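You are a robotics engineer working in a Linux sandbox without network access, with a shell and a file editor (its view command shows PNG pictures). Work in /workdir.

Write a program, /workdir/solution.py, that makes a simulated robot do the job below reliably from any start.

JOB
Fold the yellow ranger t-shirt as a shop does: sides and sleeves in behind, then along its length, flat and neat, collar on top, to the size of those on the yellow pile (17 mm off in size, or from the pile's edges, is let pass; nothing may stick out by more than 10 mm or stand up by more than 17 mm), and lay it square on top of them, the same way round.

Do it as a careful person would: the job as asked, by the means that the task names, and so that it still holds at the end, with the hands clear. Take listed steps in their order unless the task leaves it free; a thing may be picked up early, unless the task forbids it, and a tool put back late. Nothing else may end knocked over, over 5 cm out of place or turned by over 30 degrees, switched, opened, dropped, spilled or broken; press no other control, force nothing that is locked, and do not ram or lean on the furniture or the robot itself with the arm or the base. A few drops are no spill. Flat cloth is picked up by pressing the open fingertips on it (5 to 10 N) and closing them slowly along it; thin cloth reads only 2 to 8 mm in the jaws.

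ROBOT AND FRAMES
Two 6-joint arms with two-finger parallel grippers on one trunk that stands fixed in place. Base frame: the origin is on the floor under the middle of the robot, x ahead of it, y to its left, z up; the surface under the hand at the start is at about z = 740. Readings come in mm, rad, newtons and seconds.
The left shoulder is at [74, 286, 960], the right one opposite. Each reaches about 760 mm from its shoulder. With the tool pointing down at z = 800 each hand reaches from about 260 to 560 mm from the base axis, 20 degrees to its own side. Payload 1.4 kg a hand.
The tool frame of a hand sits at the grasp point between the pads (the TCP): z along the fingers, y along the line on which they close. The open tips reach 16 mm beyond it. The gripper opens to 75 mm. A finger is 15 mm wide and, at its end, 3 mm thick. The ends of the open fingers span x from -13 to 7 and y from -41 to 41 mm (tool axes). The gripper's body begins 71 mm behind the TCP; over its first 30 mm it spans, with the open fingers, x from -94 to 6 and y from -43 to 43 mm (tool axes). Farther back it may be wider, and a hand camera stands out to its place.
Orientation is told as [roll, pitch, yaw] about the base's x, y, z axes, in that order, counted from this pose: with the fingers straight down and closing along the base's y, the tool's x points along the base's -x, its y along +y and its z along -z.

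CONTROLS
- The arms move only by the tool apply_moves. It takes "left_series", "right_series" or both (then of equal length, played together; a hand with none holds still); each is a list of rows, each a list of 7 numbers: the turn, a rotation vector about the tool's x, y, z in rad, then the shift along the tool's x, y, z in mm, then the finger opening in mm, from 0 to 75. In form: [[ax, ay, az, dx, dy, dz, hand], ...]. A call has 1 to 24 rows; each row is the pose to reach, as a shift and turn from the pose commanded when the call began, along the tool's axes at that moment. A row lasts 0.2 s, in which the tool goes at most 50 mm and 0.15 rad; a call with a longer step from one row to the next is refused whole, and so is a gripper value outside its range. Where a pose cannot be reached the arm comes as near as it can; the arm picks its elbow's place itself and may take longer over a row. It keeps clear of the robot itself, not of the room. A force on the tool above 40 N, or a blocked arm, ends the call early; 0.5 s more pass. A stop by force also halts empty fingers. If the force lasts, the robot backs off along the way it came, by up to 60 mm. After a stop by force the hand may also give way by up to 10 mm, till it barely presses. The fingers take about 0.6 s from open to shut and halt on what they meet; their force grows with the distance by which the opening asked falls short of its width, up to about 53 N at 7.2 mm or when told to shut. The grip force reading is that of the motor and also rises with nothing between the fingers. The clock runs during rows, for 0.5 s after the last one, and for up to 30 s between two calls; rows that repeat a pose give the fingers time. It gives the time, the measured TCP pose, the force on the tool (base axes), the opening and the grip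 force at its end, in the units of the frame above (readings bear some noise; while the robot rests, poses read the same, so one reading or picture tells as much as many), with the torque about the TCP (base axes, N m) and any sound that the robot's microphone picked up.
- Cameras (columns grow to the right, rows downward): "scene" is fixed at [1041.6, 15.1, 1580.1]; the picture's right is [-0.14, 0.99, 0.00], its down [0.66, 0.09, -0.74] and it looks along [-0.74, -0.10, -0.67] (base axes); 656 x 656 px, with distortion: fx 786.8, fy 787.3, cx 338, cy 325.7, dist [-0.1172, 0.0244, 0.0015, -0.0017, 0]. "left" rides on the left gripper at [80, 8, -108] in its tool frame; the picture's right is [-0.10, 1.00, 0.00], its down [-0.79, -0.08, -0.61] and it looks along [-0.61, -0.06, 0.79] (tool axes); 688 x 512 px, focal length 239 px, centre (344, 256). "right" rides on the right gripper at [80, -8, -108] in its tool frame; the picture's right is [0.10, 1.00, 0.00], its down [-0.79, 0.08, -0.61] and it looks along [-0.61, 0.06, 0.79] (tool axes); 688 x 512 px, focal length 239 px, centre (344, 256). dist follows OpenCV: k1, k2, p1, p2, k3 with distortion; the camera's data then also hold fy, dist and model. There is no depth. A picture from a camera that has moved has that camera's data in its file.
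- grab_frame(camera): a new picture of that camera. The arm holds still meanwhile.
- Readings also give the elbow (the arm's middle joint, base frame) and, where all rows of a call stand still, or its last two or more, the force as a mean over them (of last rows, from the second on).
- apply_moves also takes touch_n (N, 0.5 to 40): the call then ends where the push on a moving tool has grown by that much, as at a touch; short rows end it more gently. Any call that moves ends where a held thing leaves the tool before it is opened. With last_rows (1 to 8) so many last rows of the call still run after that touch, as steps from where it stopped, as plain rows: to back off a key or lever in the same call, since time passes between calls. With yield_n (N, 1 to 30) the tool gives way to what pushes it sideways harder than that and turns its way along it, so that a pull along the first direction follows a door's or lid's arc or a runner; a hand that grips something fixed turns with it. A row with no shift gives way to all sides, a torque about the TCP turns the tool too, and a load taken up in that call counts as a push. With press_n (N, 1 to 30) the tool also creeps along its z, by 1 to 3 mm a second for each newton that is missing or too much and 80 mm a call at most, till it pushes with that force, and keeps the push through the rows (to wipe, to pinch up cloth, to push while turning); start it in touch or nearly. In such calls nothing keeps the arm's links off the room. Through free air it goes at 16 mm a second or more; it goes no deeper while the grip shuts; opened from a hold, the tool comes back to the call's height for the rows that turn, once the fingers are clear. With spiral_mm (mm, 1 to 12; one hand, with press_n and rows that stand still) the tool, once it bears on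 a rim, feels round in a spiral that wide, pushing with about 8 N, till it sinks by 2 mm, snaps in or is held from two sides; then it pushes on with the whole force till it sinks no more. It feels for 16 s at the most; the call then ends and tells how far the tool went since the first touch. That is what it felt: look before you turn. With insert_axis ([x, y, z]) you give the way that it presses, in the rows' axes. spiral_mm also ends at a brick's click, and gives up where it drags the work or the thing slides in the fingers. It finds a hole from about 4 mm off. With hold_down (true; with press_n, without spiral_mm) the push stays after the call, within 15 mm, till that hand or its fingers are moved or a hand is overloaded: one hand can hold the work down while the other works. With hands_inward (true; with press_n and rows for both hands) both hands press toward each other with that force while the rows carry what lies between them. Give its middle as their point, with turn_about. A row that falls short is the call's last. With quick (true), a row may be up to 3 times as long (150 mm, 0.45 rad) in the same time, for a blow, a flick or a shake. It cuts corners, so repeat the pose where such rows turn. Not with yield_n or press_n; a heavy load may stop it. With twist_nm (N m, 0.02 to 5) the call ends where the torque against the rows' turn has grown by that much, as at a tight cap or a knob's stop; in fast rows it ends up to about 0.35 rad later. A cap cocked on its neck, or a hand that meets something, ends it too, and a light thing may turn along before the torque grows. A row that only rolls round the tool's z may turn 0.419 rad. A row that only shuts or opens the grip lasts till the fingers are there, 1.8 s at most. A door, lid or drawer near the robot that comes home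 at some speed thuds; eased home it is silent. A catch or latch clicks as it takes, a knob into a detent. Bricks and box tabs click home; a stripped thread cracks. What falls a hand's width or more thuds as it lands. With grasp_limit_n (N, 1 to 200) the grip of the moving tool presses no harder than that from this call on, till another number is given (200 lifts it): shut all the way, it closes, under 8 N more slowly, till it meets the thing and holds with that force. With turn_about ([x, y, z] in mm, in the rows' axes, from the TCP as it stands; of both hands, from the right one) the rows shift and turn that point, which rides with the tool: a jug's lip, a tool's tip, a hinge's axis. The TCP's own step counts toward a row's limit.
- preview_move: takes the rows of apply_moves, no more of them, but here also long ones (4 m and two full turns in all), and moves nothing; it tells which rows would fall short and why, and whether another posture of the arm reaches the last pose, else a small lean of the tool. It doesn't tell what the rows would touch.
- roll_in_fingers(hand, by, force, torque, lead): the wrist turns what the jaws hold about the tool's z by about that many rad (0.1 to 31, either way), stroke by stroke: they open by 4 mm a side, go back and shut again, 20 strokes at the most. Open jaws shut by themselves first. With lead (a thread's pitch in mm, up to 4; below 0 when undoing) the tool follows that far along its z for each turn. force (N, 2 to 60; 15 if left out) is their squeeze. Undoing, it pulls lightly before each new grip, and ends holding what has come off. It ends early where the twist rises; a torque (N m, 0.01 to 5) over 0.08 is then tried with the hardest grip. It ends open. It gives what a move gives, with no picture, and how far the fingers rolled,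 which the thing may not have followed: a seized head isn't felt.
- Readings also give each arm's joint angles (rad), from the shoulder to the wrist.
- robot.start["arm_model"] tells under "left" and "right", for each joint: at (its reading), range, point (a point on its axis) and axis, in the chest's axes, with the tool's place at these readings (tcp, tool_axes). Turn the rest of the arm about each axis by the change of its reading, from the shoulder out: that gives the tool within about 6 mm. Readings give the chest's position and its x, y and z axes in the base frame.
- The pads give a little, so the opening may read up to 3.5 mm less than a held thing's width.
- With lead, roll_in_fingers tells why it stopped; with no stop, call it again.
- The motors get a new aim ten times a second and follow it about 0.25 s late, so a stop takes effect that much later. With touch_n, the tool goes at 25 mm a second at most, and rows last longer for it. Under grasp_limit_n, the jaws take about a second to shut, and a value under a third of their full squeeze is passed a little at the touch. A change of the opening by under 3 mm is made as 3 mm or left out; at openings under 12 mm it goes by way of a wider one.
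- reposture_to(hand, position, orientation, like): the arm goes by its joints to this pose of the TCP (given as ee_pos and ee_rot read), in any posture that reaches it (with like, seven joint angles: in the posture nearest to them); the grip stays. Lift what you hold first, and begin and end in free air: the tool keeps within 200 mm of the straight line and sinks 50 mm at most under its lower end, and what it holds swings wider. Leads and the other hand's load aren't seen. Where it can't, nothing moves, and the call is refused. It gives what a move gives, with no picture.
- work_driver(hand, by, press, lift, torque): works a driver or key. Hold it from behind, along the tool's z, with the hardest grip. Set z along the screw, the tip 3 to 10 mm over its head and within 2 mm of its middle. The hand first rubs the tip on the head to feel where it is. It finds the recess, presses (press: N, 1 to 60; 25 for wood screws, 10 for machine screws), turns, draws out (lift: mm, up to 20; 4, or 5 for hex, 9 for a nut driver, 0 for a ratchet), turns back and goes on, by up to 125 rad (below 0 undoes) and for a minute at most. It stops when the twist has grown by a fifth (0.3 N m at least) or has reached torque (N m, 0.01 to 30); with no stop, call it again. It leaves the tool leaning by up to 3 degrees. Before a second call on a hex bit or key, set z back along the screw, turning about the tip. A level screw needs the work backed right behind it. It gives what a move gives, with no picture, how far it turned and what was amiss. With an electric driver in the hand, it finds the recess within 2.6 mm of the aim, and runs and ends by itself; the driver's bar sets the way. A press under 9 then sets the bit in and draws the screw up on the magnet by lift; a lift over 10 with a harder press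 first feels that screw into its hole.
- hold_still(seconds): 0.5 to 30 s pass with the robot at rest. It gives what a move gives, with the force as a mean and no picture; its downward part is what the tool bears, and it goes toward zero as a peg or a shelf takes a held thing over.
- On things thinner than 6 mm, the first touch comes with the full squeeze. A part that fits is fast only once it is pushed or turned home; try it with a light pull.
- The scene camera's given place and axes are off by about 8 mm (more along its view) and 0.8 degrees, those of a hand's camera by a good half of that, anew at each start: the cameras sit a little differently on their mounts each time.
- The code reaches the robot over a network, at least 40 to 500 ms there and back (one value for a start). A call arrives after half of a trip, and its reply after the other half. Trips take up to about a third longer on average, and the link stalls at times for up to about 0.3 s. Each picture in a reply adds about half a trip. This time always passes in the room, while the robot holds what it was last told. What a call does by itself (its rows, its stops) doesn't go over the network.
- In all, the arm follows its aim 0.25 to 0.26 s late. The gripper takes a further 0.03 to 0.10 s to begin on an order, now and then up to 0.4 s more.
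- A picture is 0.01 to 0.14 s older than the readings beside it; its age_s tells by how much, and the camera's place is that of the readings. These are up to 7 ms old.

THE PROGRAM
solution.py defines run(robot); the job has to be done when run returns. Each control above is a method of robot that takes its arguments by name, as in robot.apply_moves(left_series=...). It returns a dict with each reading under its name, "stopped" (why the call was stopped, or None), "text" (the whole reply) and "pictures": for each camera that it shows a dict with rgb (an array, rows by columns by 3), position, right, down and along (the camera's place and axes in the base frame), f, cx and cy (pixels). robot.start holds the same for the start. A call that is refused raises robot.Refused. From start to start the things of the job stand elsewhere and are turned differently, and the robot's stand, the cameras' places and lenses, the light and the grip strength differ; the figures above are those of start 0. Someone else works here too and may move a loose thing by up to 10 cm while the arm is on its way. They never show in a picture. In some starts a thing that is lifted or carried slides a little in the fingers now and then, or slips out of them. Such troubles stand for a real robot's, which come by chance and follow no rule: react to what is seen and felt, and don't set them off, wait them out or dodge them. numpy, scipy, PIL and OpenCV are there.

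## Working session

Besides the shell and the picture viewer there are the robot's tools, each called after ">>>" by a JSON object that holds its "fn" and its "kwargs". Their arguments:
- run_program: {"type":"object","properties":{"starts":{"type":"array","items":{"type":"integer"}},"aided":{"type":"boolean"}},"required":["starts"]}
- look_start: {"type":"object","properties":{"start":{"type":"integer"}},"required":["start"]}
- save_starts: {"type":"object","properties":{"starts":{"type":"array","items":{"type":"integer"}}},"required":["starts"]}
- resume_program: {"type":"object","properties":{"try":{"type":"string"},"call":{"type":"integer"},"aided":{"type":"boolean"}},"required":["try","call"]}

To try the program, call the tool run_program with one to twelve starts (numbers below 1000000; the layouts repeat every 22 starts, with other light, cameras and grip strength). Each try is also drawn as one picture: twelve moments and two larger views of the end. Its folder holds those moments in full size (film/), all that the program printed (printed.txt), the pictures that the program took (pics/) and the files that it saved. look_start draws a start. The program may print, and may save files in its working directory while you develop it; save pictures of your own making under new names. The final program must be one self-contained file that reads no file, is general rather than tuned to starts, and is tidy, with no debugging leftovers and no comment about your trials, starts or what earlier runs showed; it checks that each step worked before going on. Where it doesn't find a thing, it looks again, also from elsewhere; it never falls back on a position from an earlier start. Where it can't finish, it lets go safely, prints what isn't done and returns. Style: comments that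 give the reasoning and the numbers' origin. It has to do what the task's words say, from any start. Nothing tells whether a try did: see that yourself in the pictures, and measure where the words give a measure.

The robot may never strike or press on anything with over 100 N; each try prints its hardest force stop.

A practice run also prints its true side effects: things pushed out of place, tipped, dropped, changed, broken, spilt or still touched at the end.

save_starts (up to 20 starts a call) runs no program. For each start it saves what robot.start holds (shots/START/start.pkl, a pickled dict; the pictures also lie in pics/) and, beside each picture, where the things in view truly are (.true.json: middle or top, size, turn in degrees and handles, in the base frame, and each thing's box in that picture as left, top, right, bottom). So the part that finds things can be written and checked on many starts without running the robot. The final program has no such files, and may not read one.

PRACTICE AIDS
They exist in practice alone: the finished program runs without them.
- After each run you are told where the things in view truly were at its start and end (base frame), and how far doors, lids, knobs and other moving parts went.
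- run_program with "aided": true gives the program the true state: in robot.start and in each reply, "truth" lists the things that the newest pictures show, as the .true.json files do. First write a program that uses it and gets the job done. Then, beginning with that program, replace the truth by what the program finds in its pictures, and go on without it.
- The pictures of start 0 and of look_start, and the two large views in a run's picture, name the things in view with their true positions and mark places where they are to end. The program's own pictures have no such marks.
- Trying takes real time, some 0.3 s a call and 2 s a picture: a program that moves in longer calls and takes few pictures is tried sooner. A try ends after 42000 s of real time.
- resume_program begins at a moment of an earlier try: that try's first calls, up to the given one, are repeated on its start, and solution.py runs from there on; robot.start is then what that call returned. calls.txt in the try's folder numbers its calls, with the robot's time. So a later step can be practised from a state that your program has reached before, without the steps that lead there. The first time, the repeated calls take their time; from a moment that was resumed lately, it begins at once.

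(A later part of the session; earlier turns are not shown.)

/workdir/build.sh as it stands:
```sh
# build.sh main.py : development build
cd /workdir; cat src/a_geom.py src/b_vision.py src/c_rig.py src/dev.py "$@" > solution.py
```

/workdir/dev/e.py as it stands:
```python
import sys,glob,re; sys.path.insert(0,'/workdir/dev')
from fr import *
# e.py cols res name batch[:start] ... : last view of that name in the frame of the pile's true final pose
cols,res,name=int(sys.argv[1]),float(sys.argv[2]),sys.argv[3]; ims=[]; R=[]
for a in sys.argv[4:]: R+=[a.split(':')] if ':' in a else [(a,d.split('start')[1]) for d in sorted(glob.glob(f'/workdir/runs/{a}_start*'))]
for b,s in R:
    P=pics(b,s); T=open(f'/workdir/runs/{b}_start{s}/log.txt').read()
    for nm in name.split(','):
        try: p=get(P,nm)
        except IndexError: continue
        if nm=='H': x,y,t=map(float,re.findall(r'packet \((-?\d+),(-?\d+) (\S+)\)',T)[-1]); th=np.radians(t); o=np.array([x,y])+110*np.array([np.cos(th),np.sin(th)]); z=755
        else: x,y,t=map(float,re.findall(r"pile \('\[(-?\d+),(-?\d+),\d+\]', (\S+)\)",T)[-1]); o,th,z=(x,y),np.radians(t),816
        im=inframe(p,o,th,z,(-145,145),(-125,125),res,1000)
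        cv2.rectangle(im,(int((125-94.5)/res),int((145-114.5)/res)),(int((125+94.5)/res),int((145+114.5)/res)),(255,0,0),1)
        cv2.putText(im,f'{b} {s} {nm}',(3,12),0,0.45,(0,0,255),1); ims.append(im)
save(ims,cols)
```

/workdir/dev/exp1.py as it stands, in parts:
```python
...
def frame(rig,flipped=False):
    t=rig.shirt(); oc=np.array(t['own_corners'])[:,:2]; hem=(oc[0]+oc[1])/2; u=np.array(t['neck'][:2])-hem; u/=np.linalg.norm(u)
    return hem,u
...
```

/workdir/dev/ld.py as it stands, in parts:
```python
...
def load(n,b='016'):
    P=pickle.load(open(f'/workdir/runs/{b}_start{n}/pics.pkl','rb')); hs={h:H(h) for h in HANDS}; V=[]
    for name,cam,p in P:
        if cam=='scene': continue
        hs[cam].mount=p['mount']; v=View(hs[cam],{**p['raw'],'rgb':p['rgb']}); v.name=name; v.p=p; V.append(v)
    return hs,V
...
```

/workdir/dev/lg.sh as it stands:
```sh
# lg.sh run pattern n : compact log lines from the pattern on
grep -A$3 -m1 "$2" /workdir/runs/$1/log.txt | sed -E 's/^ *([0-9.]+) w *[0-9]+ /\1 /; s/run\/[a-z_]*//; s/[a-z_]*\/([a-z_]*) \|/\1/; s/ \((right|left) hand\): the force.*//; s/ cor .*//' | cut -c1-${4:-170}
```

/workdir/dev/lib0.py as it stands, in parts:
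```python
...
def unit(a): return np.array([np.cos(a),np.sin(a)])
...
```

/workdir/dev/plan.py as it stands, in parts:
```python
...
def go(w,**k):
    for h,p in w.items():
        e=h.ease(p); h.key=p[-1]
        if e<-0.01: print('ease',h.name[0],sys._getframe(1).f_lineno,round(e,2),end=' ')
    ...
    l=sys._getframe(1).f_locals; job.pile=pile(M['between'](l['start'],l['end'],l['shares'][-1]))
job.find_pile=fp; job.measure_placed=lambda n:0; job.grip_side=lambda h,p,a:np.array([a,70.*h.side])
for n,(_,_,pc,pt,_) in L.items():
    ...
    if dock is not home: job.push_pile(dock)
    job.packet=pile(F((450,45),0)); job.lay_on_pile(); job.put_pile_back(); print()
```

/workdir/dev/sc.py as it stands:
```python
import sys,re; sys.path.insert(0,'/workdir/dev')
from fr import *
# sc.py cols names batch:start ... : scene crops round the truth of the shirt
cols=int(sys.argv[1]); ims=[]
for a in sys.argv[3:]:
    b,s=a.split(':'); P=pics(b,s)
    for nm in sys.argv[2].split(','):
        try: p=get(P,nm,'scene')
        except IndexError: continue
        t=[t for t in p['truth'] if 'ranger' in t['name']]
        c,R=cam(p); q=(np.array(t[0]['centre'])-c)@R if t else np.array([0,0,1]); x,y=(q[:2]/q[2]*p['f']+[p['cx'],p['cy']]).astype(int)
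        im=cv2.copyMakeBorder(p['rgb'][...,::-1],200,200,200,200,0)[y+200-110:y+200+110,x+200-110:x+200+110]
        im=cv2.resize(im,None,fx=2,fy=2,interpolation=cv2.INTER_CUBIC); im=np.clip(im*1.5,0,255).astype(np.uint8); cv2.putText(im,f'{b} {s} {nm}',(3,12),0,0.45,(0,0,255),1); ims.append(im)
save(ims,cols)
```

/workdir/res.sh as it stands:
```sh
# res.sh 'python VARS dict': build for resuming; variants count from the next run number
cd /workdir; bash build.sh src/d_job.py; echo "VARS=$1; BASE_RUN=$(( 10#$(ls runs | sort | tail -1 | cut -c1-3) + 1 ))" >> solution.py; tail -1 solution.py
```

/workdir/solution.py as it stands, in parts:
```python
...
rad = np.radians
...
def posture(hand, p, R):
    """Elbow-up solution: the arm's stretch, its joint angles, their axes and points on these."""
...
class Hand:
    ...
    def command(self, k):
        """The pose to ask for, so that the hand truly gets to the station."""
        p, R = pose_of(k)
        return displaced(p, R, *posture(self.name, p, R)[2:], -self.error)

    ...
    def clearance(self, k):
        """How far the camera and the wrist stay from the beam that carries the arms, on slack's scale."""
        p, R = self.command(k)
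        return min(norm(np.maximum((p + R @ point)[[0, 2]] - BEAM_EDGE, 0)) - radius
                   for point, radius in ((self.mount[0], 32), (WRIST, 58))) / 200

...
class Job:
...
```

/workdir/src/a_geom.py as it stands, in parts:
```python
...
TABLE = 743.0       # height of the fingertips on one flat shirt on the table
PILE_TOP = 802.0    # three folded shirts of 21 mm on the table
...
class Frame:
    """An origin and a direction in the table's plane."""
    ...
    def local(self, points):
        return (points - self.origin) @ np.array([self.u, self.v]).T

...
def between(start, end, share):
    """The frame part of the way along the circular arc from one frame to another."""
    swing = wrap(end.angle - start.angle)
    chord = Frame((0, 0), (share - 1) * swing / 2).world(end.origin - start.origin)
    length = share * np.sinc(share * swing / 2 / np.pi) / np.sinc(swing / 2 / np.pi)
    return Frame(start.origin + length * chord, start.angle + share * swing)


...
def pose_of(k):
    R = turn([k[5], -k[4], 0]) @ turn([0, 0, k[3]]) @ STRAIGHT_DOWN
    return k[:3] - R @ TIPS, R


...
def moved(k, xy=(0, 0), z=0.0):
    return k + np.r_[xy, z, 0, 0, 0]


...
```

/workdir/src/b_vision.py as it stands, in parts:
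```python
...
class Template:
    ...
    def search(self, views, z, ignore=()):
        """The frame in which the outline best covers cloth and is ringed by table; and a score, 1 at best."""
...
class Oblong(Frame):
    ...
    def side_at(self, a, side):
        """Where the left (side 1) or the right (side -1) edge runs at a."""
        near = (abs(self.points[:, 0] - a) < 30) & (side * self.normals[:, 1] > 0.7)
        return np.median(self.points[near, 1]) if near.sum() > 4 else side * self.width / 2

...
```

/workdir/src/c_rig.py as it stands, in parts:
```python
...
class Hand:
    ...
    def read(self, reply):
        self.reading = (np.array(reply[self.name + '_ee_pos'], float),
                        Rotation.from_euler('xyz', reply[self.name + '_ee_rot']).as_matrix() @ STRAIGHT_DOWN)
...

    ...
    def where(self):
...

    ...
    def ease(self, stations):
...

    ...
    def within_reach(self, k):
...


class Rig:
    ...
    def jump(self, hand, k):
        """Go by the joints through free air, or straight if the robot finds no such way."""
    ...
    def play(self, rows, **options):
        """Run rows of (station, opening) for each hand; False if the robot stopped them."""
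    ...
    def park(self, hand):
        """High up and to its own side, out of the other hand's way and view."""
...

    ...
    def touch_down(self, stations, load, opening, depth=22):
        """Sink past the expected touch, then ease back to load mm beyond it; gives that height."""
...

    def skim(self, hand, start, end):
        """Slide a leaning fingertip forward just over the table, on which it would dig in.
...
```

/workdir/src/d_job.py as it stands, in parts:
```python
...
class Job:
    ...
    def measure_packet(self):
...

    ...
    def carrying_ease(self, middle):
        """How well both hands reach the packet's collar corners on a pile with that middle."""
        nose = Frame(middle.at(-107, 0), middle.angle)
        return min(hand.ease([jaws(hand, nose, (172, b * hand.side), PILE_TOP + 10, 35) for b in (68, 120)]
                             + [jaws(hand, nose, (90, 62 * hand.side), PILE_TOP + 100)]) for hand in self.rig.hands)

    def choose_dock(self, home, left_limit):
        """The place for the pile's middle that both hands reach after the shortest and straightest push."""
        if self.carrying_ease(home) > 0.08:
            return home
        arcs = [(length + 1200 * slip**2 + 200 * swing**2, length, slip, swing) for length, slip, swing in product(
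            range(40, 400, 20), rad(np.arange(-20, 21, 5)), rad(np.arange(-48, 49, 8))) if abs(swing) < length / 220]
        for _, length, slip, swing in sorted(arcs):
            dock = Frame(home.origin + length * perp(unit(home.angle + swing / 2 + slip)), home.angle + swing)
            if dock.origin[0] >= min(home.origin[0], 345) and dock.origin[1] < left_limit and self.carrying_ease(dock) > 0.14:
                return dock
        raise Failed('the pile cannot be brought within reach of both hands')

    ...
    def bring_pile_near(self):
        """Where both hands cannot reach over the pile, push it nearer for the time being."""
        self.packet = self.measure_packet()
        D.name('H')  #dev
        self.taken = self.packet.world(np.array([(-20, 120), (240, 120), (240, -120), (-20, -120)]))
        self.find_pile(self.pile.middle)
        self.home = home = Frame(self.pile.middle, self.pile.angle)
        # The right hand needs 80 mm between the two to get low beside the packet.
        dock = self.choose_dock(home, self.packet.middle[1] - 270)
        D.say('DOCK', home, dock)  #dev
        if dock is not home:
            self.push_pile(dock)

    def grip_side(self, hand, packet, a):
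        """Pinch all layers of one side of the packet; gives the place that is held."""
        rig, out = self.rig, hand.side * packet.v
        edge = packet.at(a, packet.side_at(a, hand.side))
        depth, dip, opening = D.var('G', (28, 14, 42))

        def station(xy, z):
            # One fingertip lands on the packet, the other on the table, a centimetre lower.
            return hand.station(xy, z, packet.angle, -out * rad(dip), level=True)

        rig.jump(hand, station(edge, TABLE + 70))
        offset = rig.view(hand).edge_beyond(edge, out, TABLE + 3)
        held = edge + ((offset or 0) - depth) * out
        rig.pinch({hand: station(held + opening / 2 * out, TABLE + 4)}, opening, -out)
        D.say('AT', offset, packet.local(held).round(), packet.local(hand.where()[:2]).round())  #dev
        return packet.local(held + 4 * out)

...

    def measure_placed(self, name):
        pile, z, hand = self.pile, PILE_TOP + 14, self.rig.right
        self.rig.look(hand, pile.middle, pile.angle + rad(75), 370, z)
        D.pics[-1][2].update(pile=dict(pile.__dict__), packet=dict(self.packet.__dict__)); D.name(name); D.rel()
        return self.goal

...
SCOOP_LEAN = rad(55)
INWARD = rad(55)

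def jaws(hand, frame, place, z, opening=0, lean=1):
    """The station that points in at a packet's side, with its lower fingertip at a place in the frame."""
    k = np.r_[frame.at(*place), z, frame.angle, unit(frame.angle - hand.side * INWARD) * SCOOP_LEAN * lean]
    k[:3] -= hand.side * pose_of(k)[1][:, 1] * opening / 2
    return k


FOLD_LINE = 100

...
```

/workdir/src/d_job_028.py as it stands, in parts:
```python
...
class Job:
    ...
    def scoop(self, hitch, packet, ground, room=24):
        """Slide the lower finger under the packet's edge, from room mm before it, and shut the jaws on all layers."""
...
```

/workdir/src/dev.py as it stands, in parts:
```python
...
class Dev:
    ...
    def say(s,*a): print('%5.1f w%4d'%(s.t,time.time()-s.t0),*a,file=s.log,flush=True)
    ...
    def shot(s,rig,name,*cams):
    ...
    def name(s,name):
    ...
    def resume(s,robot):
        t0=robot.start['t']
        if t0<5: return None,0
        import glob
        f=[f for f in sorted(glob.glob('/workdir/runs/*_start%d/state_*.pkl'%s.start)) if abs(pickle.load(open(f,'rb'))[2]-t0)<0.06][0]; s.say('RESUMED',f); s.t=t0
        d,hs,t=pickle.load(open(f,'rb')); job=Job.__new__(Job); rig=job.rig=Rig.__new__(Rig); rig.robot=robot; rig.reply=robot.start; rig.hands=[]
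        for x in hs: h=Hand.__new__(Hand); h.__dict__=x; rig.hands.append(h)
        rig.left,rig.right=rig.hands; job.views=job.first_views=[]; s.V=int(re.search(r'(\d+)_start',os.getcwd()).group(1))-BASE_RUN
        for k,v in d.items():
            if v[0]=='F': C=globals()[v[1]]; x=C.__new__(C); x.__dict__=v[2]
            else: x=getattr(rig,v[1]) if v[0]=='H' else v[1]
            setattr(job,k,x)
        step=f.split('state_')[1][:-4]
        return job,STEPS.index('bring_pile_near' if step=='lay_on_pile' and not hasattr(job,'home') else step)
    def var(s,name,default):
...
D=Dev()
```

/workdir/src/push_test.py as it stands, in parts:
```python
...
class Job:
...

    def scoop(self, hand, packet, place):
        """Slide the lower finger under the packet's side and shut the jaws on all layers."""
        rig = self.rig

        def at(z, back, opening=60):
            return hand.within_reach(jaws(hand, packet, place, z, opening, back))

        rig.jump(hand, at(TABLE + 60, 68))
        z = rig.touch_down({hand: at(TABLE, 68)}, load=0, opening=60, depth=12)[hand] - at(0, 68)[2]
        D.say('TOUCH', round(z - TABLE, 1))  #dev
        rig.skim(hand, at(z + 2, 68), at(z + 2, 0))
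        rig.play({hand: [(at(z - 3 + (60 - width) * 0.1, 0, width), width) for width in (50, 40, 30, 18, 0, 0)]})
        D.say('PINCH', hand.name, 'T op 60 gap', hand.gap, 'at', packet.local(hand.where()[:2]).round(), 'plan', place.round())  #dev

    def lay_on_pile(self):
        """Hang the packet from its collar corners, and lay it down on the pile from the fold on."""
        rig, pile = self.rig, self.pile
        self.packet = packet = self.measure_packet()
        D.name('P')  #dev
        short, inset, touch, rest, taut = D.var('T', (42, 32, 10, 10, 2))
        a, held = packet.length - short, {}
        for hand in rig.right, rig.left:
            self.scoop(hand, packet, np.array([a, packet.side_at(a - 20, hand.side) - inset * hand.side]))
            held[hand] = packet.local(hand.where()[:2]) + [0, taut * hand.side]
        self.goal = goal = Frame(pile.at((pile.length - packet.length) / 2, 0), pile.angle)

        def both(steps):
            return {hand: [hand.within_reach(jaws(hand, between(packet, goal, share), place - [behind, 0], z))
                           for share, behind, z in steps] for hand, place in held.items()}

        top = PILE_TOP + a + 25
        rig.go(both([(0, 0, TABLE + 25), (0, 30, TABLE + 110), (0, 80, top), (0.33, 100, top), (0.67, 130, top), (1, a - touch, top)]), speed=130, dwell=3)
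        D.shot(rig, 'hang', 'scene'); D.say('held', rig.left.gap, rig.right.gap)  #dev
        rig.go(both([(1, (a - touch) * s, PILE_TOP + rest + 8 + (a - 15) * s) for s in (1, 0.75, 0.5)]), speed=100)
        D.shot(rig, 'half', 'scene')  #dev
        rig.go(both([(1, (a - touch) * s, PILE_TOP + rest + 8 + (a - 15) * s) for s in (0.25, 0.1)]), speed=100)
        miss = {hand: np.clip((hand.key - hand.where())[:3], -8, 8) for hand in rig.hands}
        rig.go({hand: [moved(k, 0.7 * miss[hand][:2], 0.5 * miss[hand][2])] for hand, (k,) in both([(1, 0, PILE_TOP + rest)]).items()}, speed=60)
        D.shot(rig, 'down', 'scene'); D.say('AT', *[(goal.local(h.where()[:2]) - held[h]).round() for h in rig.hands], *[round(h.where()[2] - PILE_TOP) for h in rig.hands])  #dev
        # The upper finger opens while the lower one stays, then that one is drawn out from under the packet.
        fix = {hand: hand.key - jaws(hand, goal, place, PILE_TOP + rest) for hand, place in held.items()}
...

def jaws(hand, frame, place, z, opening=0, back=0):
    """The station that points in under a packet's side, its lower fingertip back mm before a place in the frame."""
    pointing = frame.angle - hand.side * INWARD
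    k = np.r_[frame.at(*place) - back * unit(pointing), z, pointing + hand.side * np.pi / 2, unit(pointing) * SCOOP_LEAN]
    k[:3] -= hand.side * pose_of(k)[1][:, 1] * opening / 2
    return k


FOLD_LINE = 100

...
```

```bash
cd /workdir; cat > dev/sum.sh <<'E'
b=$1; for d in /workdir/runs/${b}_start*; do s=${d##*start}; echo -n "$s L$((s%22)): "; grep -h "packet (\|PINCH\|REL\|stopped\|Failed:\|Error\|TRUE [BH] \| side \|held" $d/log.txt | grep -v "in row . (.*left the tool\|left the tool" | sed -E 's/^ *[0-9.]+ w *[0-9]+ //; s/^side (-?1).*/s\1/; s/TRUE (.) top ([0-9]+).*/\1\2/; s/PINCH (.).* op [0-9]+ gap /\1/; s/packet \(.* (.*)\)/pk \1/; s/.*(stopped).{11}.*: (.{14}).*/\1 \2/; s/REL/\n  REL/; s/\.([] ])/\1/g; s/  +/ /g; s/\[ /[/g' | awk '/REL/{n++; if(n==2)next} NF' | tr '\n' ';' ; echo; done
E
bash dev/sum.sh 037 | cut -c1-330; python dev/e.py 6 1.15 H,one 037
```

```text
4510 L0: s1;r4.2;l4.4;held 3.9 4.2;r3.4;l2.6;B781;l2.6;r0.0;r3.6;pk 5.8 208 x 192;H786;r4.9;l3.9;held 3.9 4.9; REL nose [8 -5] neck [219 7] turn 1.3 size 205 177 top 843.0; REL nose [6 -5] neck [220 5] turn 1.0 size 206 180 top 838.0;
4533 L1: s1;r3.6;l4.4;held 3.2 4.4;r2.4;l2.8;B767;l4.4;r4.0;pk 3.1 214 x 200;H775;r4.0;l4.4;held 4.0 4.0; REL nose [29 -0] neck [224 29] turn 8.0 size 178 188 top 843.0;<run_path>.Failed: the pile was not found;
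4556 L2: s1;r2.9;l5.2;held 2.9 4.9;r2.7;l2.7;B770;l2.9;r3.6;pk 1.1 219 x 202;H776;r3.5;l2.7;held 2.6 3.4; REL nose [17 -12] neck [205 7] turn 7.5 size 194 188 top 846.0; REL nose [13 -14] neck [207 6] turn 7.3 size 199 186 top 842.0;
4580 L4: s1;r2.9;l4.6;held 2.6 4.6;r2.3;l2.0;B768;l3.5;r4.1;pk 5.5 219 x 193;H777;r4.6;l3.8;held 3.5 4.6; REL nose [23 0] neck [220 10] turn -0.3 size 190 194 top 848.0; REL nose [22 -3] neck [220 8] turn 0.6 size 189 194 top 843.0;
4603 L5: s-1;l3.5;r4.5;held 3.5 4.2;l2.5;r2.8;B768;l2.2;r3.8;pk -5.8 204 x 208;H781;r3.0;l4.5;held 4.2 2.8; REL nose [40 5] neck [218 7] turn 3.5 size 156 198 top 854.0; REL nose [36 9] neck [219 8] turn 2.4 size 161 198 top 842.0;
4627 L7: s1;r3.4;l4.2;held 3.4 4.2;r2.5;l2.7;B765;l4.2;r4.0;pk 1.1 214 x 201;H781;r0.0;l4.8;held 4.6 0.0; REL nose [9 139] neck [184 93] turn -11.5 size 211 70 top 838.0; REL nose [0 163] neck [182 101] turn -0.1 size 171 108 top 800.0;
4651 L9: s-1;l3.6;r3.9;held 3.3 3.9;l2.4;r2.4;B778;l3.6;r4.2;pk -5.2 212 x 198;H779;r3.9;l3.9;held 3.9 3.9; REL nose [5 -9] neck [217 13] turn 4.7 size 204 183 top 839.0; REL nose [4 -11] neck [217 14] turn 5.3 size 206 182 top 836.0;
4677 L13: s1;r3.7;l4.8;held 3.7 4.6;r2.6;l3.1;B765;l3.1;r4.0;pk -1.8 209 x 192;H778;r4.6;l4.0;held 4.0 4.6; REL nose [6 -11] neck [219 -15] turn 4.4 size 198 176 top 837.0; REL nose [4 -10] neck [218 -12] turn 5.4 size 198 178 top 833.0;
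4701 L15: s1;r3.5;l3.9;held 3.5 3.9;r3.1;l3.1;B767;l3.9;r3.1;pk 7.2 206 x 200;H797;r3.9;l3.1;held 3.1 3.9; REL nose [-1 -13] neck [173 10] turn 11.2 size 198 170 top 849.0;<run_path>.Failed: the right hand cannot reach its place;
4727 L19: s-1;l3.4;r4.2;held 3.4 3.8;l2.3;r2.9;B769;l2.5;r4.0;pk -6.6 215 x 202;H780;r4.4;l4.6;held 4.6 4.2; REL nose [-47 148] neck [219 -10] turn -32.9 size 322 108 top 842.0;<run_path>.Failed: the pile was not found;
4750 L20: s1;r4.6;l4.2;held 4.2 4.2;r3.4;l2.7;B765;l4.2;r3.4;pk -3.1 222 x 191;H774;r4.6;l3.4;held 3.4 4.2; REL nose [17 5] neck [225 8] turn 1.3 size 203 203 top 847.0;<run_path>.Failed: the pile was not found;
4773 L21: s-1;l3.8;r4.1;held 3.6 3.8;l2.9;r3.1;B767;l3.6;r4.3;pk -11.4 205 x 198;H779;r3.8;l4.8;held 4.8 3.8; REL nose [37 51] neck [227 14] turn -12.1 size 182 161 top 861.0;<run_path>.Failed: the pile was not found;
```

View /workdir/dev/m.png

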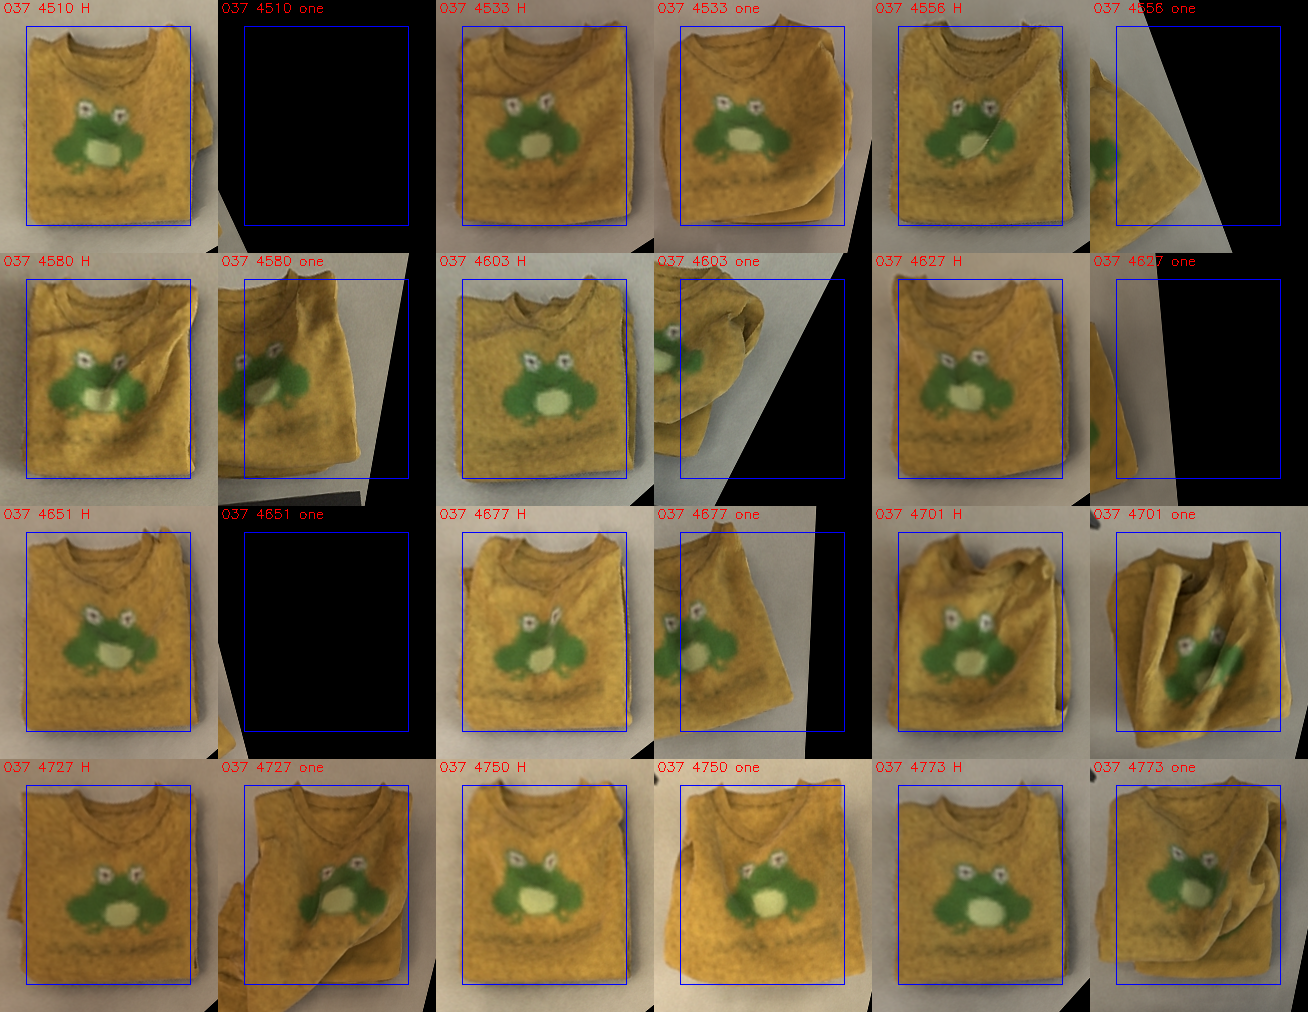

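```bash
cd /workdir && python - <<'E'
s=open('dev/e.py').read()
s=s.replace("""        else: x,y,t=map(float,re.findall(r"pile \\('\\[(-?\\d+),(-?\\d+),\\d+\\]', (\\S+)\\)",T)[-1]);""","""        else: x,y,t=map(float,re.findall(r"TRUE "+nm+r" .*pile \\('\\[(-?\\d+),(-?\\d+),\\d+\\]', (\\S+)\\)",T)[-1]);""")
open('dev/e.py','w').write(s)
s=open('dev/sc.py').read()
s=s.replace("for a in sys.argv[3:]:\n    b,s=a.split(':');","import glob\nR_=[]\nfor a in sys.argv[3:]: R_+=[a.split(':')] if ':' in a else [(a,d.split('start')[1]) for d in sorted(glob.glob(f'/workdir/runs/{a}_start*'))]\nfor b,s in R_:\n    ")
s=s.replace("     P=pics","    P=pics").replace("fx=2,fy=2","fx=1.4,fy=1.4")
open('dev/sc.py','w').write(s)
E
python dev/sc.py 4 lift 037; grep -h " AT " runs/037_*/log.txt | sed -E 's/^.*AT //; s/([0-9]\.[0-9])[0-9]+/\1/; s/\.([] ])/\1/g; s/  +/ /g' | paste - - - 
```

```text
7.5 [166 -77] [167 -75]	-1.4 [166 66] [160 65]	[-3 -6] [-4 0] 24 7
-1.0 [172 -69] [171 -66]	6.8 [172 79] [168 83]	[-2 -2] [-4 -0] 19 11
0.7 [177 -70] [179 -68]	12.8 [177 80] [176 79]	[-3 -3] [-4 -0] 16 12
-3.3 [177 -64] [181 -61]	6.7 [177 71] [171 72]	[-3 -2] [-4 3] 17 15
-3.1 [162 -71] [158 -67]	-9.9 [162 65] [158 62]	[-2 -5] [-2 1] 23 11
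2.6 [172 -74] [166 -73]	0.6 [172 71] [170 69]	[-3 -8] [-1 -1] 24 14
0.6 [170 -68] [168 -67]	-2.9 [170 63] [164 59]	[-1 -6] [-1 -1] 22 17
0.4 [167 -63] [170 -58]	2.7 [167 69] [166 67]	[-1 -4] [-5 -0] 17 14
1.6 [164 -65] [168 -60]	4.3 [164 74] [159 74]	[-2 -6] [-4 1] 21 6
-1.7 [173 -70] [173 -64]	-9.1 [173 63] [165 60]	[-1 -1] [-2 -1] 16 7
-9.5 [180 -51] [182 -46]	0.6 [180 65] [181 63]	[-1 -4] [-1 -1] 17 13
-1.9 [163 -67] [157 -64]	-2.1 [163 67] [160 63]	[-4 -6] [-2 1] 23 11
```

View /workdir/dev/m.png

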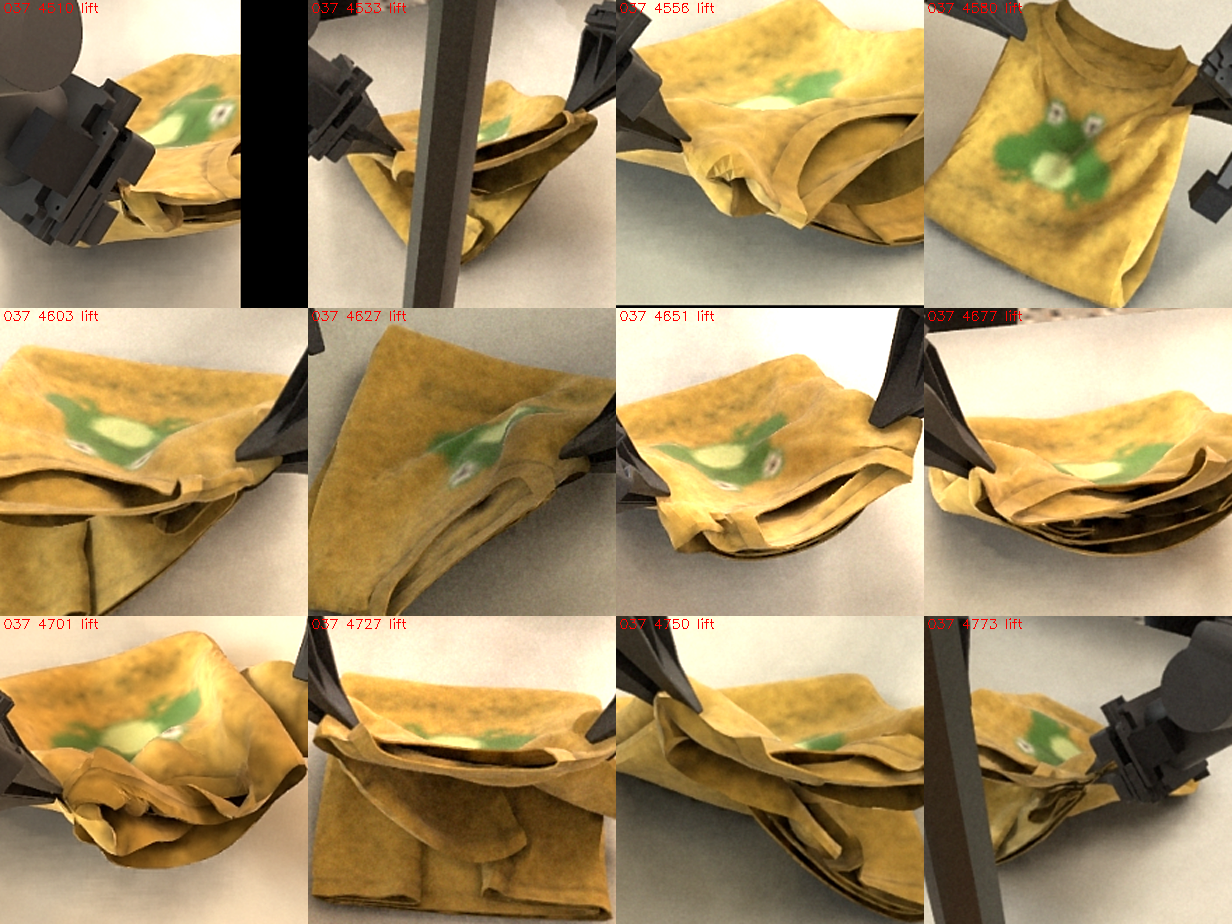

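```bash
cd /workdir && cat > dev/gs.py <<'E'
import sys,glob,re,numpy as np
for d in sorted(glob.glob(f'/workdir/runs/{sys.argv[1]}_start*')):
    T=open(d+'/log.txt').read()
    out=[]
    for h in 'rl':
        z=re.findall(r'grip_side/pinch \| %s (\S+) e (\S+) F (\S+) g (\S+)'%h,T)
        out.append(h+' '+' '.join('%s/%s'%(a.split(',')[2],f.split(',')[2]) for a,e,f,g in z[1:]))
    m=re.search(r'TRUE lift.*own (\S+)',T); own=np.array(eval(m.group(1))) if m else None
    m=re.search(r'TRUE H.*own (\S+)',T); o0=np.array(eval(m.group(1)))
    x,y,t=map(float,re.findall(r'packet \((-?\d+),(-?\d+) (\S+)\)',T)[-1]); t=np.radians(t); R=np.array([[np.cos(t),np.sin(t)],[-np.sin(t),np.cos(t)]])
    print(d[-4:],*out,'hem z',own[:2,2],'hem at',((o0[:2,:2]-[x,y])@R.T).round().astype(int).tolist())
E
python dev/gs.py 037; bash dev/lg.sh 037_start4727 "STATE lay_on" 20 120
```

```text
4510 r 744/-1 741/2 743/5 767/1 l 756/1 746/3 748/4 755/-1 hem z [836 812] hem at [[185, 12], [150, -67]]
4533 r 752/1 747/2 747/6 762/0 l 756/2 746/2 746/6 756/-3 hem z [816 766] hem at [[184, 41], [177, -35]]
4556 r 756/2 748/2 747/6 766/-1 l 749/-1 745/2 744/6 762/0 hem z [759 808] hem at [[181, 39], [175, -50]]
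4580 r 758/1 749/3 750/5 765/1 l 752/2 746/3 746/7 755/-2 hem z [766 807] hem at [[184, 29], [166, -33]]
4603 r 753/0 746/2 746/4 760/1 l 754/2 746/3 746/7 758/-2 hem z [833 763] hem at [[169, 32], [182, -30]]
4627 r 755/1 747/1 745/4 755/0 l 754/2 746/2 747/5 760/-2 hem z [812 755] hem at [[188, 37], [177, -36]]
4651 r 756/1 748/3 748/6 758/-1 l 752/1 748/3 748/4 756/-1 hem z [833 822] hem at [[177, 41], [184, -25]]
4677 r 754/2 748/3 748/6 772/1 l 754/2 746/3 745/5 759/-1 hem z [832 821] hem at [[185, 39], [177, -28]]
4701 r 750/3 749/4 750/5 775/0 l 754/2 747/2 743/6 754/-2 hem z [839 809] hem at [[190, 44], [175, -55]]
4727 r 755/2 746/2 747/5 770/0 l 741/0 740/4 741/4 754/-1 hem z [750 750] hem at [[174, 22], [187, -27]]
4750 r 751/2 744/3 742/6 763/1 l 756/1 747/2 745/5 765/0 hem z [771 820] hem at [[169, 40], [167, -21]]
4773 r 752/2 745/2 744/7 758/1 l 748/1 747/4 748/6 762/-1 hem z [818 764] hem at [[173, 30], [188, -28]]
173.3 STATE lay_on_pile
175.5 jump r 500,-71,809 e -4,-3,-4 F -9,-4,0 g 75.0  
177.3 pinch r 508,-63,766 e 3,-4,7 F 6,2,0 g 42.0  
178.3 pinch r 505,-59,755 e 3,-3,9 F -2,-2,2 g 42.0  
179.8 pinch r 505,-59,746 e 2,-3,0 F 0,0,2 g 42.0  
181.9 pinch r 510,-41,747 e 5,-6,0 F -8,-4,5 g 4.6  
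183.2 pinch r 508,-32,770 e 2,-3,-13 F -10,-5,0 g 4.4  
183.2 PINCH right op 42 gap 4.4
183.2 AT -1.7883751788915432 [173. -70.] [173. -64.]
184.9 jump l 528,130,812 e 1,-1,-1 F -14,4,-1 g 30.2  
186.7 pinch l 532,116,766 e 7,1,7 F -2,1,2 g 42.4  
187.8 pinch l 522,118,741 e 2,3,-5 F 7,-2,0 g 42.4  
189.3 pinch l 523,118,740 e 3,4,-7 F 8,-1,4 g 42.4  
191.3 pinch l 523,100,741 e 6,6,-5 F -7,4,4 g 4.8  
192.6 pinch l 514,92,754 e -2,5,-28 F -8,3,-1 g 4.6  
192.6 PINCH left op 42 gap 4.6
192.6 AT -9.112555866189785 [173.  63.] [165.  60.]
194.2  | r 504,-44,755 e -3,1,-18 F 5,4,-1 g 4.4 | l 525,99,771 e 1,-2,-2 F 10,-3,-1 g 4.6  
195.9  | r 476,-44,832 e -1,-2,-21 F 6,2,-3 g 4.2 | l 495,101,846 e 1,-4,-7 F 2,-1,-1 g 4.6  
195.9 TRUE lift top 877.0 c [435,40,773] own [[522,55,750],[527,3,750],[491,63,753],[478,147,781]] neck [518,18,856] hd 
201.1  | r 452,-312,980 e -5,-1,-14 F -3,4,-1 g 4.2 | l 452,-164,998 e -1,0,4 F -4,4,-1 g 4.6  
```

```bash
cd /workdir && cp src/d_job.py src/d_job_037.py && grep -h "PINCH right T" runs/02[78]*/log.txt | sed 's/.*gap//' | tr '\n' ' '; grep -n "grip =\|grip=" src/d_job_028.py; python - <<'E'
s=open('src/d_job.py').read()
i=s.index("    def grip_side(self"); j=s.index("    def measure_placed")
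new='''    def scoop(self, hand, packet, place):
        """Slide the lower finger under a corner of the packet's fold and shut the jaws on all layers."""
        rig = self.rig

        def at(z, back, opening=60):
            return hand.within_reach(jaws(hand, packet, place, z, opening, back))

        rig.jump(hand, at(TABLE + 60, 68))
        z = rig.touch_down({hand: at(TABLE, 68)}, load=0, opening=60, depth=12)[hand] - at(0, 68)[2]
        rig.skim(hand, at(z + 2, 68), at(z + 2, 0))
        rig.play({hand: [(at(z - 3 + (60 - width) * 0.1, 0, width), width) for width in (50, 40, 30, 18, 0, 0)]})
        D.say('PINCH', hand.name, 'T op 60 gap', hand.gap); D.say('AT', packet.local(hand.where()[:2]).round(), 'plan', place.round())  #dev

    def lay_on_pile(self):
        """Hang the packet from the corners of its fold, and draw it down onto the pile from the collar on."""
        rig, pile, packet = self.rig, self.pile, self.packet
        rig.park(rig.left)
        a, inset, touch, rest, taut, ahead = D.var('T', (34, 32, 185, 10, 3, 8))
        held = {}
        for hand in rig.right, rig.left:
            self.scoop(hand, packet, np.array([a, packet.side_at(a, hand.side) - inset * hand.side]))
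            held[hand] = packet.local(hand.where()[:2]) + [0, taut * hand.side]
            D.shot(rig, 'sc' + hand.name[0], 'scene')  #dev
        self.goal = goal = Frame(pile.at((pile.length - packet.length) / 2 + ahead, 0), pile.angle)

        def both(steps):
            return {hand: [hand.within_reach(jaws(hand, between(packet, goal, share), place + [forward, 0], z))
                           for share, forward, z in steps] for hand, place in held.items()}

        tail = 228 - a
        top = PILE_TOP + tail + 12
        rig.go(both([(0, 0, TABLE + 25), (0, 20, TABLE + 110)]), speed=130); D.shot(rig, 'lift', 'scene')  #dev
        rig.go(both([(0, 90, top), (0.33, 110, top), (0.67, 130, top), (1, touch - a, top)]), speed=130, dwell=2)
        D.shot(rig, 'hang', 'scene'); D.say('held', rig.left.gap, rig.right.gap)  #dev
        rig.go(both([(1, (touch - a) * s, PILE_TOP + rest + 8 + (tail - 45) * s) for s in (0.95, 0.75, 0.5)]), speed=100)
        D.shot(rig, 'half', 'scene')  #dev
        rig.go(both([(1, (touch - a) * s, PILE_TOP + rest + 8 + (tail - 45) * s) for s in (0.25, 0.1)]), speed=100)
        miss = {hand: np.clip((hand.key - hand.where())[:3], -8, 8) for hand in rig.hands}
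        rig.go({hand: [moved(k, 0.7 * miss[hand][:2], 0.5 * miss[hand][2])] for hand, (k,) in both([(1, 0, PILE_TOP + rest)]).items()}, speed=60)
        D.shot(rig, 'down', 'scene'); D.say('AT', *[(goal.local(h.where()[:2]) - held[h]).round() for h in rig.hands], *[round(h.where()[2] - PILE_TOP) for h in rig.hands])  #dev
        # The upper finger opens while the lower one stays, then that one is drawn out from under the packet.
        fix = {hand: hand.key - jaws(hand, goal, place, PILE_TOP + rest) for hand, place in held.items()}
        rig.play({hand: [(fix[hand] + jaws(hand, goal, place, PILE_TOP + rest, width - 8), width) for width in (22, 38, 38)]
                  for hand, place in held.items()})
        rig.go({hand: [hand.within_reach(fix[hand] + jaws(hand, goal, place + [0, out * hand.side], PILE_TOP + rest + z, 30))
                       for out, z in ((20, 0), (45, 3), (55, 10), (60, 60))] for hand, place in held.items()}, speed=120)
        self.pile_top += 21

'''
s=s[:i]+new+s[j:]
i=s.index("def jaws(hand"); j=s.index("FOLD_LINE = 100")
s=s[:i]+'''def jaws(hand, frame, place, z, opening=0, back=0):
    """The station that points in under a packet's side, its lower fingertip back mm before a place in the frame."""
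    pointing = frame.angle - hand.side * INWARD
    k = np.r_[frame.at(*place) - back * unit(pointing), z, pointing + hand.side * np.pi / 2, unit(pointing) * SCOOP_LEAN]
    k[:3] -= hand.side * pose_of(k)[1][:, 1] * opening / 2
    return k


'''+s[j:]
i=s.index("        return min(hand.ease([jaws(hand, nose"); j=s.index("    def choose_dock")
s=s[:i]+'''        return min(hand.ease([jaws(hand, nose, (38, b * hand.side), PILE_TOP + 10, 35) for b in (62, 120)]
                             + [jaws(hand, nose, (190, 62 * hand.side), PILE_TOP + 200)]) for hand in self.rig.hands)

'''+s[j:]
s=s.replace("self.packet.middle[1] - 270)","self.packet.middle[1] - 270)").replace("self.carrying_ease(home) > 0.08","self.carrying_ease(home) > 0.04").replace("self.carrying_ease(dock) > 0.14","self.carrying_ease(dock) > 0.1")
open('src/d_job.py','w').write(s)
E
sed -i 's/job.grip_side=lambda h,p,a:np.array(\[a,70.\*h.side\])/job.scoop=lambda h,p,pl:go({h:[M["jaws"](h,p,pl,745,60,b) for b in (68,0)]+[M["jaws"](h,p,pl,745)]})/' dev/plan.py; bash res.sh "{}"; python dev/plan.py | sed "s/('held', 75.1, 75.1)//"
```

```text
 7.5  8.5  7.8  8.4  9.0  8.8  9.0  8.6  7.0  7.8  7.7  7.3  7.6  8.4  8.0  9.6  7.6  6.2  6.8  8.7  7.7  8.8  7.6  8.4  7.6  7.5  7.1  8.2  7.2  8.2  6.5  7.1  7.7 VARS={}; BASE_RUN=38
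0 (346,-595 -28.9) (390,-278 3.1) 2.2 [11 0 1.0]   [-5 0 1.0] Traceback (most recent call last):
  File "/workdir/dev/plan.py", line 17, in <module>
    home=job.home=F(np.array(pc)-[8,7],pt+.02); job.pile=pile(home); t=time.time(); dock=job.choose_dock(home,-240); print(n,home,dock,round(time.time()-t,1),end=' ')
                                                                                         ~~~~~~~~~~~~~~~^^^^^^^^^^^
  File "<string>", line 1085, in choose_dock
Failed: the pile cannot be brought within reach of both hands
```

```bash
cd /workdir && cat > /tmp/t.py <<'E'
import sys,os,pickle; import numpy as np
os.chdir('/tmp/dry_start0'); M={}; exec(open('/workdir/solution.py').read(),M); globals().update({k:v for k,v in M.items() if k[0]!='_'})
class R: start=pickle.load(open('/workdir/shots/0/start.pkl','rb'))
job=Job(R)
def J(h,f,place,z,op,inw,lean):
    p=f.angle-h.side*rad(inw); k=np.r_[f.at(*place),z,p+h.side*np.pi/2,unit(p)*rad(lean)]; k[:3]-=h.side*pose_of(k)[1][:,1]*op/2; return k
def lim(h,k):
    st,q,_,_=posture(h.name,*h.command(k)); v=[(502-st)/200,q[1]+1.4,2.95-q[2],1.48-abs(q[3]),1.98-abs(q[5]),h.clearance(k)]
    return '%s%5.2f'%('s2346c'[int(np.argmin(v))],min(v))
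for dock in (Frame((296,-330),0),Frame((345,-330),0),Frame((400,-280),0),Frame((460,-250),0)):
  nose=Frame(dock.at(-100,0),dock.angle)
  for h in job.rig.hands:
    for inw,lean in ((55,55),(70,55),(85,55),(70,40)):
      print(dock,h.name[0],inw,lean,[lim(h,J(h,nose,(a,b*h.side),z,op,inw,lean)) for a,b,z,op in((38,62,812,35),(38,120,812,35),(110,62,900,0),(190,62,1002,0))])
E
python /tmp/t.py
```

```text
(296,-330 0.0) l 55 55 ['c 0.07', 'c 0.07', '6 0.31', 's 0.20']
(296,-330 0.0) l 70 55 ['c 0.07', 'c 0.07', 'c 0.46', 's 0.11']
(296,-330 0.0) l 85 55 ['c 0.07', 'c 0.07', 's 0.36', 's-0.04']
(296,-330 0.0) l 70 40 ['c 0.18', 'c 0.18', 's 0.21', 's-0.19']
(296,-330 0.0) r 55 55 ['c 0.07', 'c 0.07', '4 0.33', '4 0.09']
(296,-330 0.0) r 70 55 ['c 0.07', 'c 0.07', '4 0.07', '4-0.28']
(296,-330 0.0) r 85 55 ['c 0.07', '4-0.01', '4-0.13', '4-0.63']
(296,-330 0.0) r 70 40 ['c 0.18', 'c 0.18', '4 0.24', '4-0.16']
(345,-330 0.0) l 55 55 ['c 0.07', 'c 0.07', '6 0.36', 's 0.06']
(345,-330 0.0) l 70 55 ['c 0.08', 'c 0.08', 's 0.36', 's-0.03']
(345,-330 0.0) l 85 55 ['c 0.11', 'c 0.11', 's 0.21', 's-0.20']
(345,-330 0.0) l 70 40 ['c 0.19', 'c 0.19', 's 0.08', 's-0.33']
(345,-330 0.0) r 55 55 ['c 0.07', 'c 0.07', '4 0.42', '4 0.14']
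(345,-330 0.0) r 70 55 ['c 0.07', 'c 0.07', '4 0.09', '4-0.34']
(345,-330 0.0) r 85 55 ['c 0.11', '4-0.05', '4-0.18', '4-0.81']
(345,-330 0.0) r 70 40 ['c 0.19', 'c 0.19', '4 0.25', '4-0.24']
(400,-280 0.0) l 55 55 ['c 0.18', 'c 0.18', '6 0.45', 's 0.07']
(400,-280 0.0) l 70 55 ['c 0.23', 'c 0.23', 's 0.37', 's-0.06']
(400,-280 0.0) l 85 55 ['c 0.32', 'c 0.32', 's 0.20', 's-0.25']
(400,-280 0.0) l 70 40 ['c 0.34', 'c 0.34', 's 0.10', 's-0.35']
(400,-280 0.0) r 55 55 ['c 0.19', 'c 0.19', 'c 0.68', 's 0.28']
(400,-280 0.0) r 70 55 ['c 0.23', 'c 0.23', '4 0.29', '4-0.20']
(400,-280 0.0) r 85 55 ['4 0.27', '4 0.06', '4-0.08', '4-0.66']
(400,-280 0.0) r 70 40 ['c 0.34', 'c 0.34', '4 0.37', '4-0.25']
(460,-250 0.0) l 55 55 ['c 0.44', 'c 0.44', 's 0.39', 's-0.06']
(460,-250 0.0) l 70 55 ['c 0.50', 'c 0.50', 's 0.25', 's-0.21']
(460,-250 0.0) l 85 55 ['s 0.35', 's 0.53', 's 0.05', 's-0.42']
(460,-250 0.0) l 70 40 ['s 0.27', 's 0.47', 's-0.01', 's-0.48']
(460,-250 0.0) r 55 55 ['c 0.44', 'c 0.44', 's 0.65', 's 0.14']
(460,-250 0.0) r 70 55 ['c 0.50', '4 0.44', 's 0.34', '4-0.26']
(460,-250 0.0) r 85 55 ['4 0.31', '4 0.07', '4-0.12', '4-0.53']
(460,-250 0.0) r 70 40 ['c 0.58', 'c 0.58', 's 0.32', '4-0.27']
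```

```bash
cd /workdir && sed -i 's/self.carrying_ease(home) > 0.04/self.carrying_ease(home) > 0.0/; s/self.carrying_ease(dock) > 0.1:/self.carrying_ease(dock) > 0.05:/' src/d_job.py && sed -i "s/^    dock=job.choose_dock.*//; s/dock=job.choose_dock(home,-240)/dock=job.choose_dock(home,-200)/; s/job.packet=pile(F((450,45),0))/job.packet=pile(F((450,60),0))/" dev/plan.py && python - <<'E'
s=open('src/d_job.py').read()
s=s.replace("""        self.packet = self.measure_packet()
        D.name('H')  #dev""","""        self.packet = self.measure_packet()
        D.name('H')  #dev""")
open('src/d_job.py','w').write(s)
s=open('src/c_rig.py').read()
s=s.replace("""            row = re.search(r'row (\\d+)', reply['stopped'] or '')""","""            if 'press_n' in options and not hasattr(D, 'seen'): D.seen = 1; open('reply.txt', 'w').write(reply['text'])  #dev
            row = re.search(r'row (\\d+)', reply['stopped'] or '')""")
open('src/c_rig.py','w').write(s)
E
bash res.sh "{}"; python dev/plan.py | sed "s/('held', 75.1, 75.1)//"
```

```text
VARS={}; BASE_RUN=38
0 (346,-595 -28.9) (384,-318 3.1) 1.8 [13 0 1.0]   [-3 0 1.0] 
1 (355,-494 30.1) (345,-314 6.1) 0.0 [-49 0 1.0]   [2 0 0.625] [2 40 1.0] 
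2 (339,-495 -23.9) (360,-316 0.1) 0.7 [15 0 1.0]   [-1 0 1.0] 
3 (434,-314 19.1) (418,-256 11.1) 0.0 [-23 0 1.0]   [-23 0 1.0] 
4 (290,-419 -0.9) (291,-339 -0.9) 0.0 [-8 0 1.0]   [-8 0 1.0] 
5 (323,-515 16.1) (329,-335 0.1) 0.1 [-35 0 1.0]   [-1 0 0.75] [-1 40 1.0] 
6 (372,-449 -21.9) (384,-310 2.1) 0.4 [19 0 1.0]   [3 0 1.0] 
7 (404,-491 -10.9) (397,-311 5.1) 0.5 [10 0 1.0]   [-6 0 1.0] 
8 (344,-477 6.1) (352,-317 -1.9) 0.1 [-22 0 1.0]   [-5 0 1.0] 
9 (492,-503 -20.9) (462,-225 3.1) 2.2 [27 0 1.0]   [-23 0 1.0] 
10 (384,-480 -13.9) (387,-300 2.1) 0.5 [10 0 1.0]   [-6 0 1.0] 
11 (368,-352 -9.9) (369,-312 -1.9) 0.0 [23 0 1.0]   [6 0 1.0] 
12 (433,-374 -3.9) (433,-274 4.1) 0.1 [1 0 1.0]   [1 0 1.0] 
13 (442,-392 0.1) (433,-272 8.1) 0.2 [-1 0 1.0]   [-1 0 1.0] 
14 (392,-293 7.1) (392,-293 7.1) 0.0   
15 (381,-625 20.1) (370,-325 4.1) 0.7 [-31 0 1.0]   [3 0 0.5] [3 40 1.0] 
16 (393,-426 -4.9) (395,-306 3.1) 0.2 [-1 0 1.0]   [-1 0 1.0] 
17 (412,-487 14.1) (380,-310 6.1) 0.4 [-13 0 1.0]   [-13 0 0.875] [-13 40 1.0] 
18 (335,-409 12.1) (336,-329 -3.9) 0.0 [-39 0 1.0]   [-22 0 1.0] 
19 (492,-498 -30.9) (447,-222 9.1) 3.0 [35 0 1.0]   [-25 0 1.0] 
20 (486,-559 -11.9) (452,-241 4.1) 2.1 [14 0 1.0]   [-19 0 1.0] 
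21 (354,-342 -7.9) (357,-302 0.1) 0.0 [14 0 1.0]   [14 0 1.0] 
```

>>> {"fn": "resume_program", "kwargs": {"try": "028_start4282", "call": 91, "aided": true}}

```text
start 4282: the program ran to its end; ended at 220 s after 55 calls; force stops 0; side effects: none; picture: runs/038_start4282/film.png
truly, at the start (base frame, mm): yellow ranger t-shirt middle [537.0, 94.0, 742.0], its own corners (two of the hem, then the upper outer ends) [[278.0, 213.0, 742.0], [342.0, -114.0, 742.0], [698.0, -132.0, 743.0], [601.0, 364.0, 743.0]], the middle of its top edge [736.0, 133.0, 742.0], 100% lying open; folded yellow t-shirt middle [400.0, -286.0, 792.0], turned -84.0 degrees; folded yellow t-shirt middle [412.0, -282.0, 771.0], turned -83.0 degrees; folded yellow t-shirt middle [406.0, -279.0, 750.0], turned -86.0 degrees
truly, at the end (base frame, mm): yellow ranger t-shirt middle [401.0, -286.0, 813.0], its own corners (two of the hem, then the upper outer ends) [[480.0, -222.0, 814.0], [489.0, -347.0, 812.0], [468.0, -297.0, 808.0], [469.0, -296.0, 816.0]], the middle of its top edge [515.0, -270.0, 802.0], 32% lying open; folded yellow t-shirt middle [399.0, -286.0, 792.0], turned -84.0 degrees; folded yellow t-shirt middle [412.0, -282.0, 771.0], turned -83.0 degrees; folded yellow t-shirt middle [406.0, -279.0, 750.0], turned -86.0 degrees
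```

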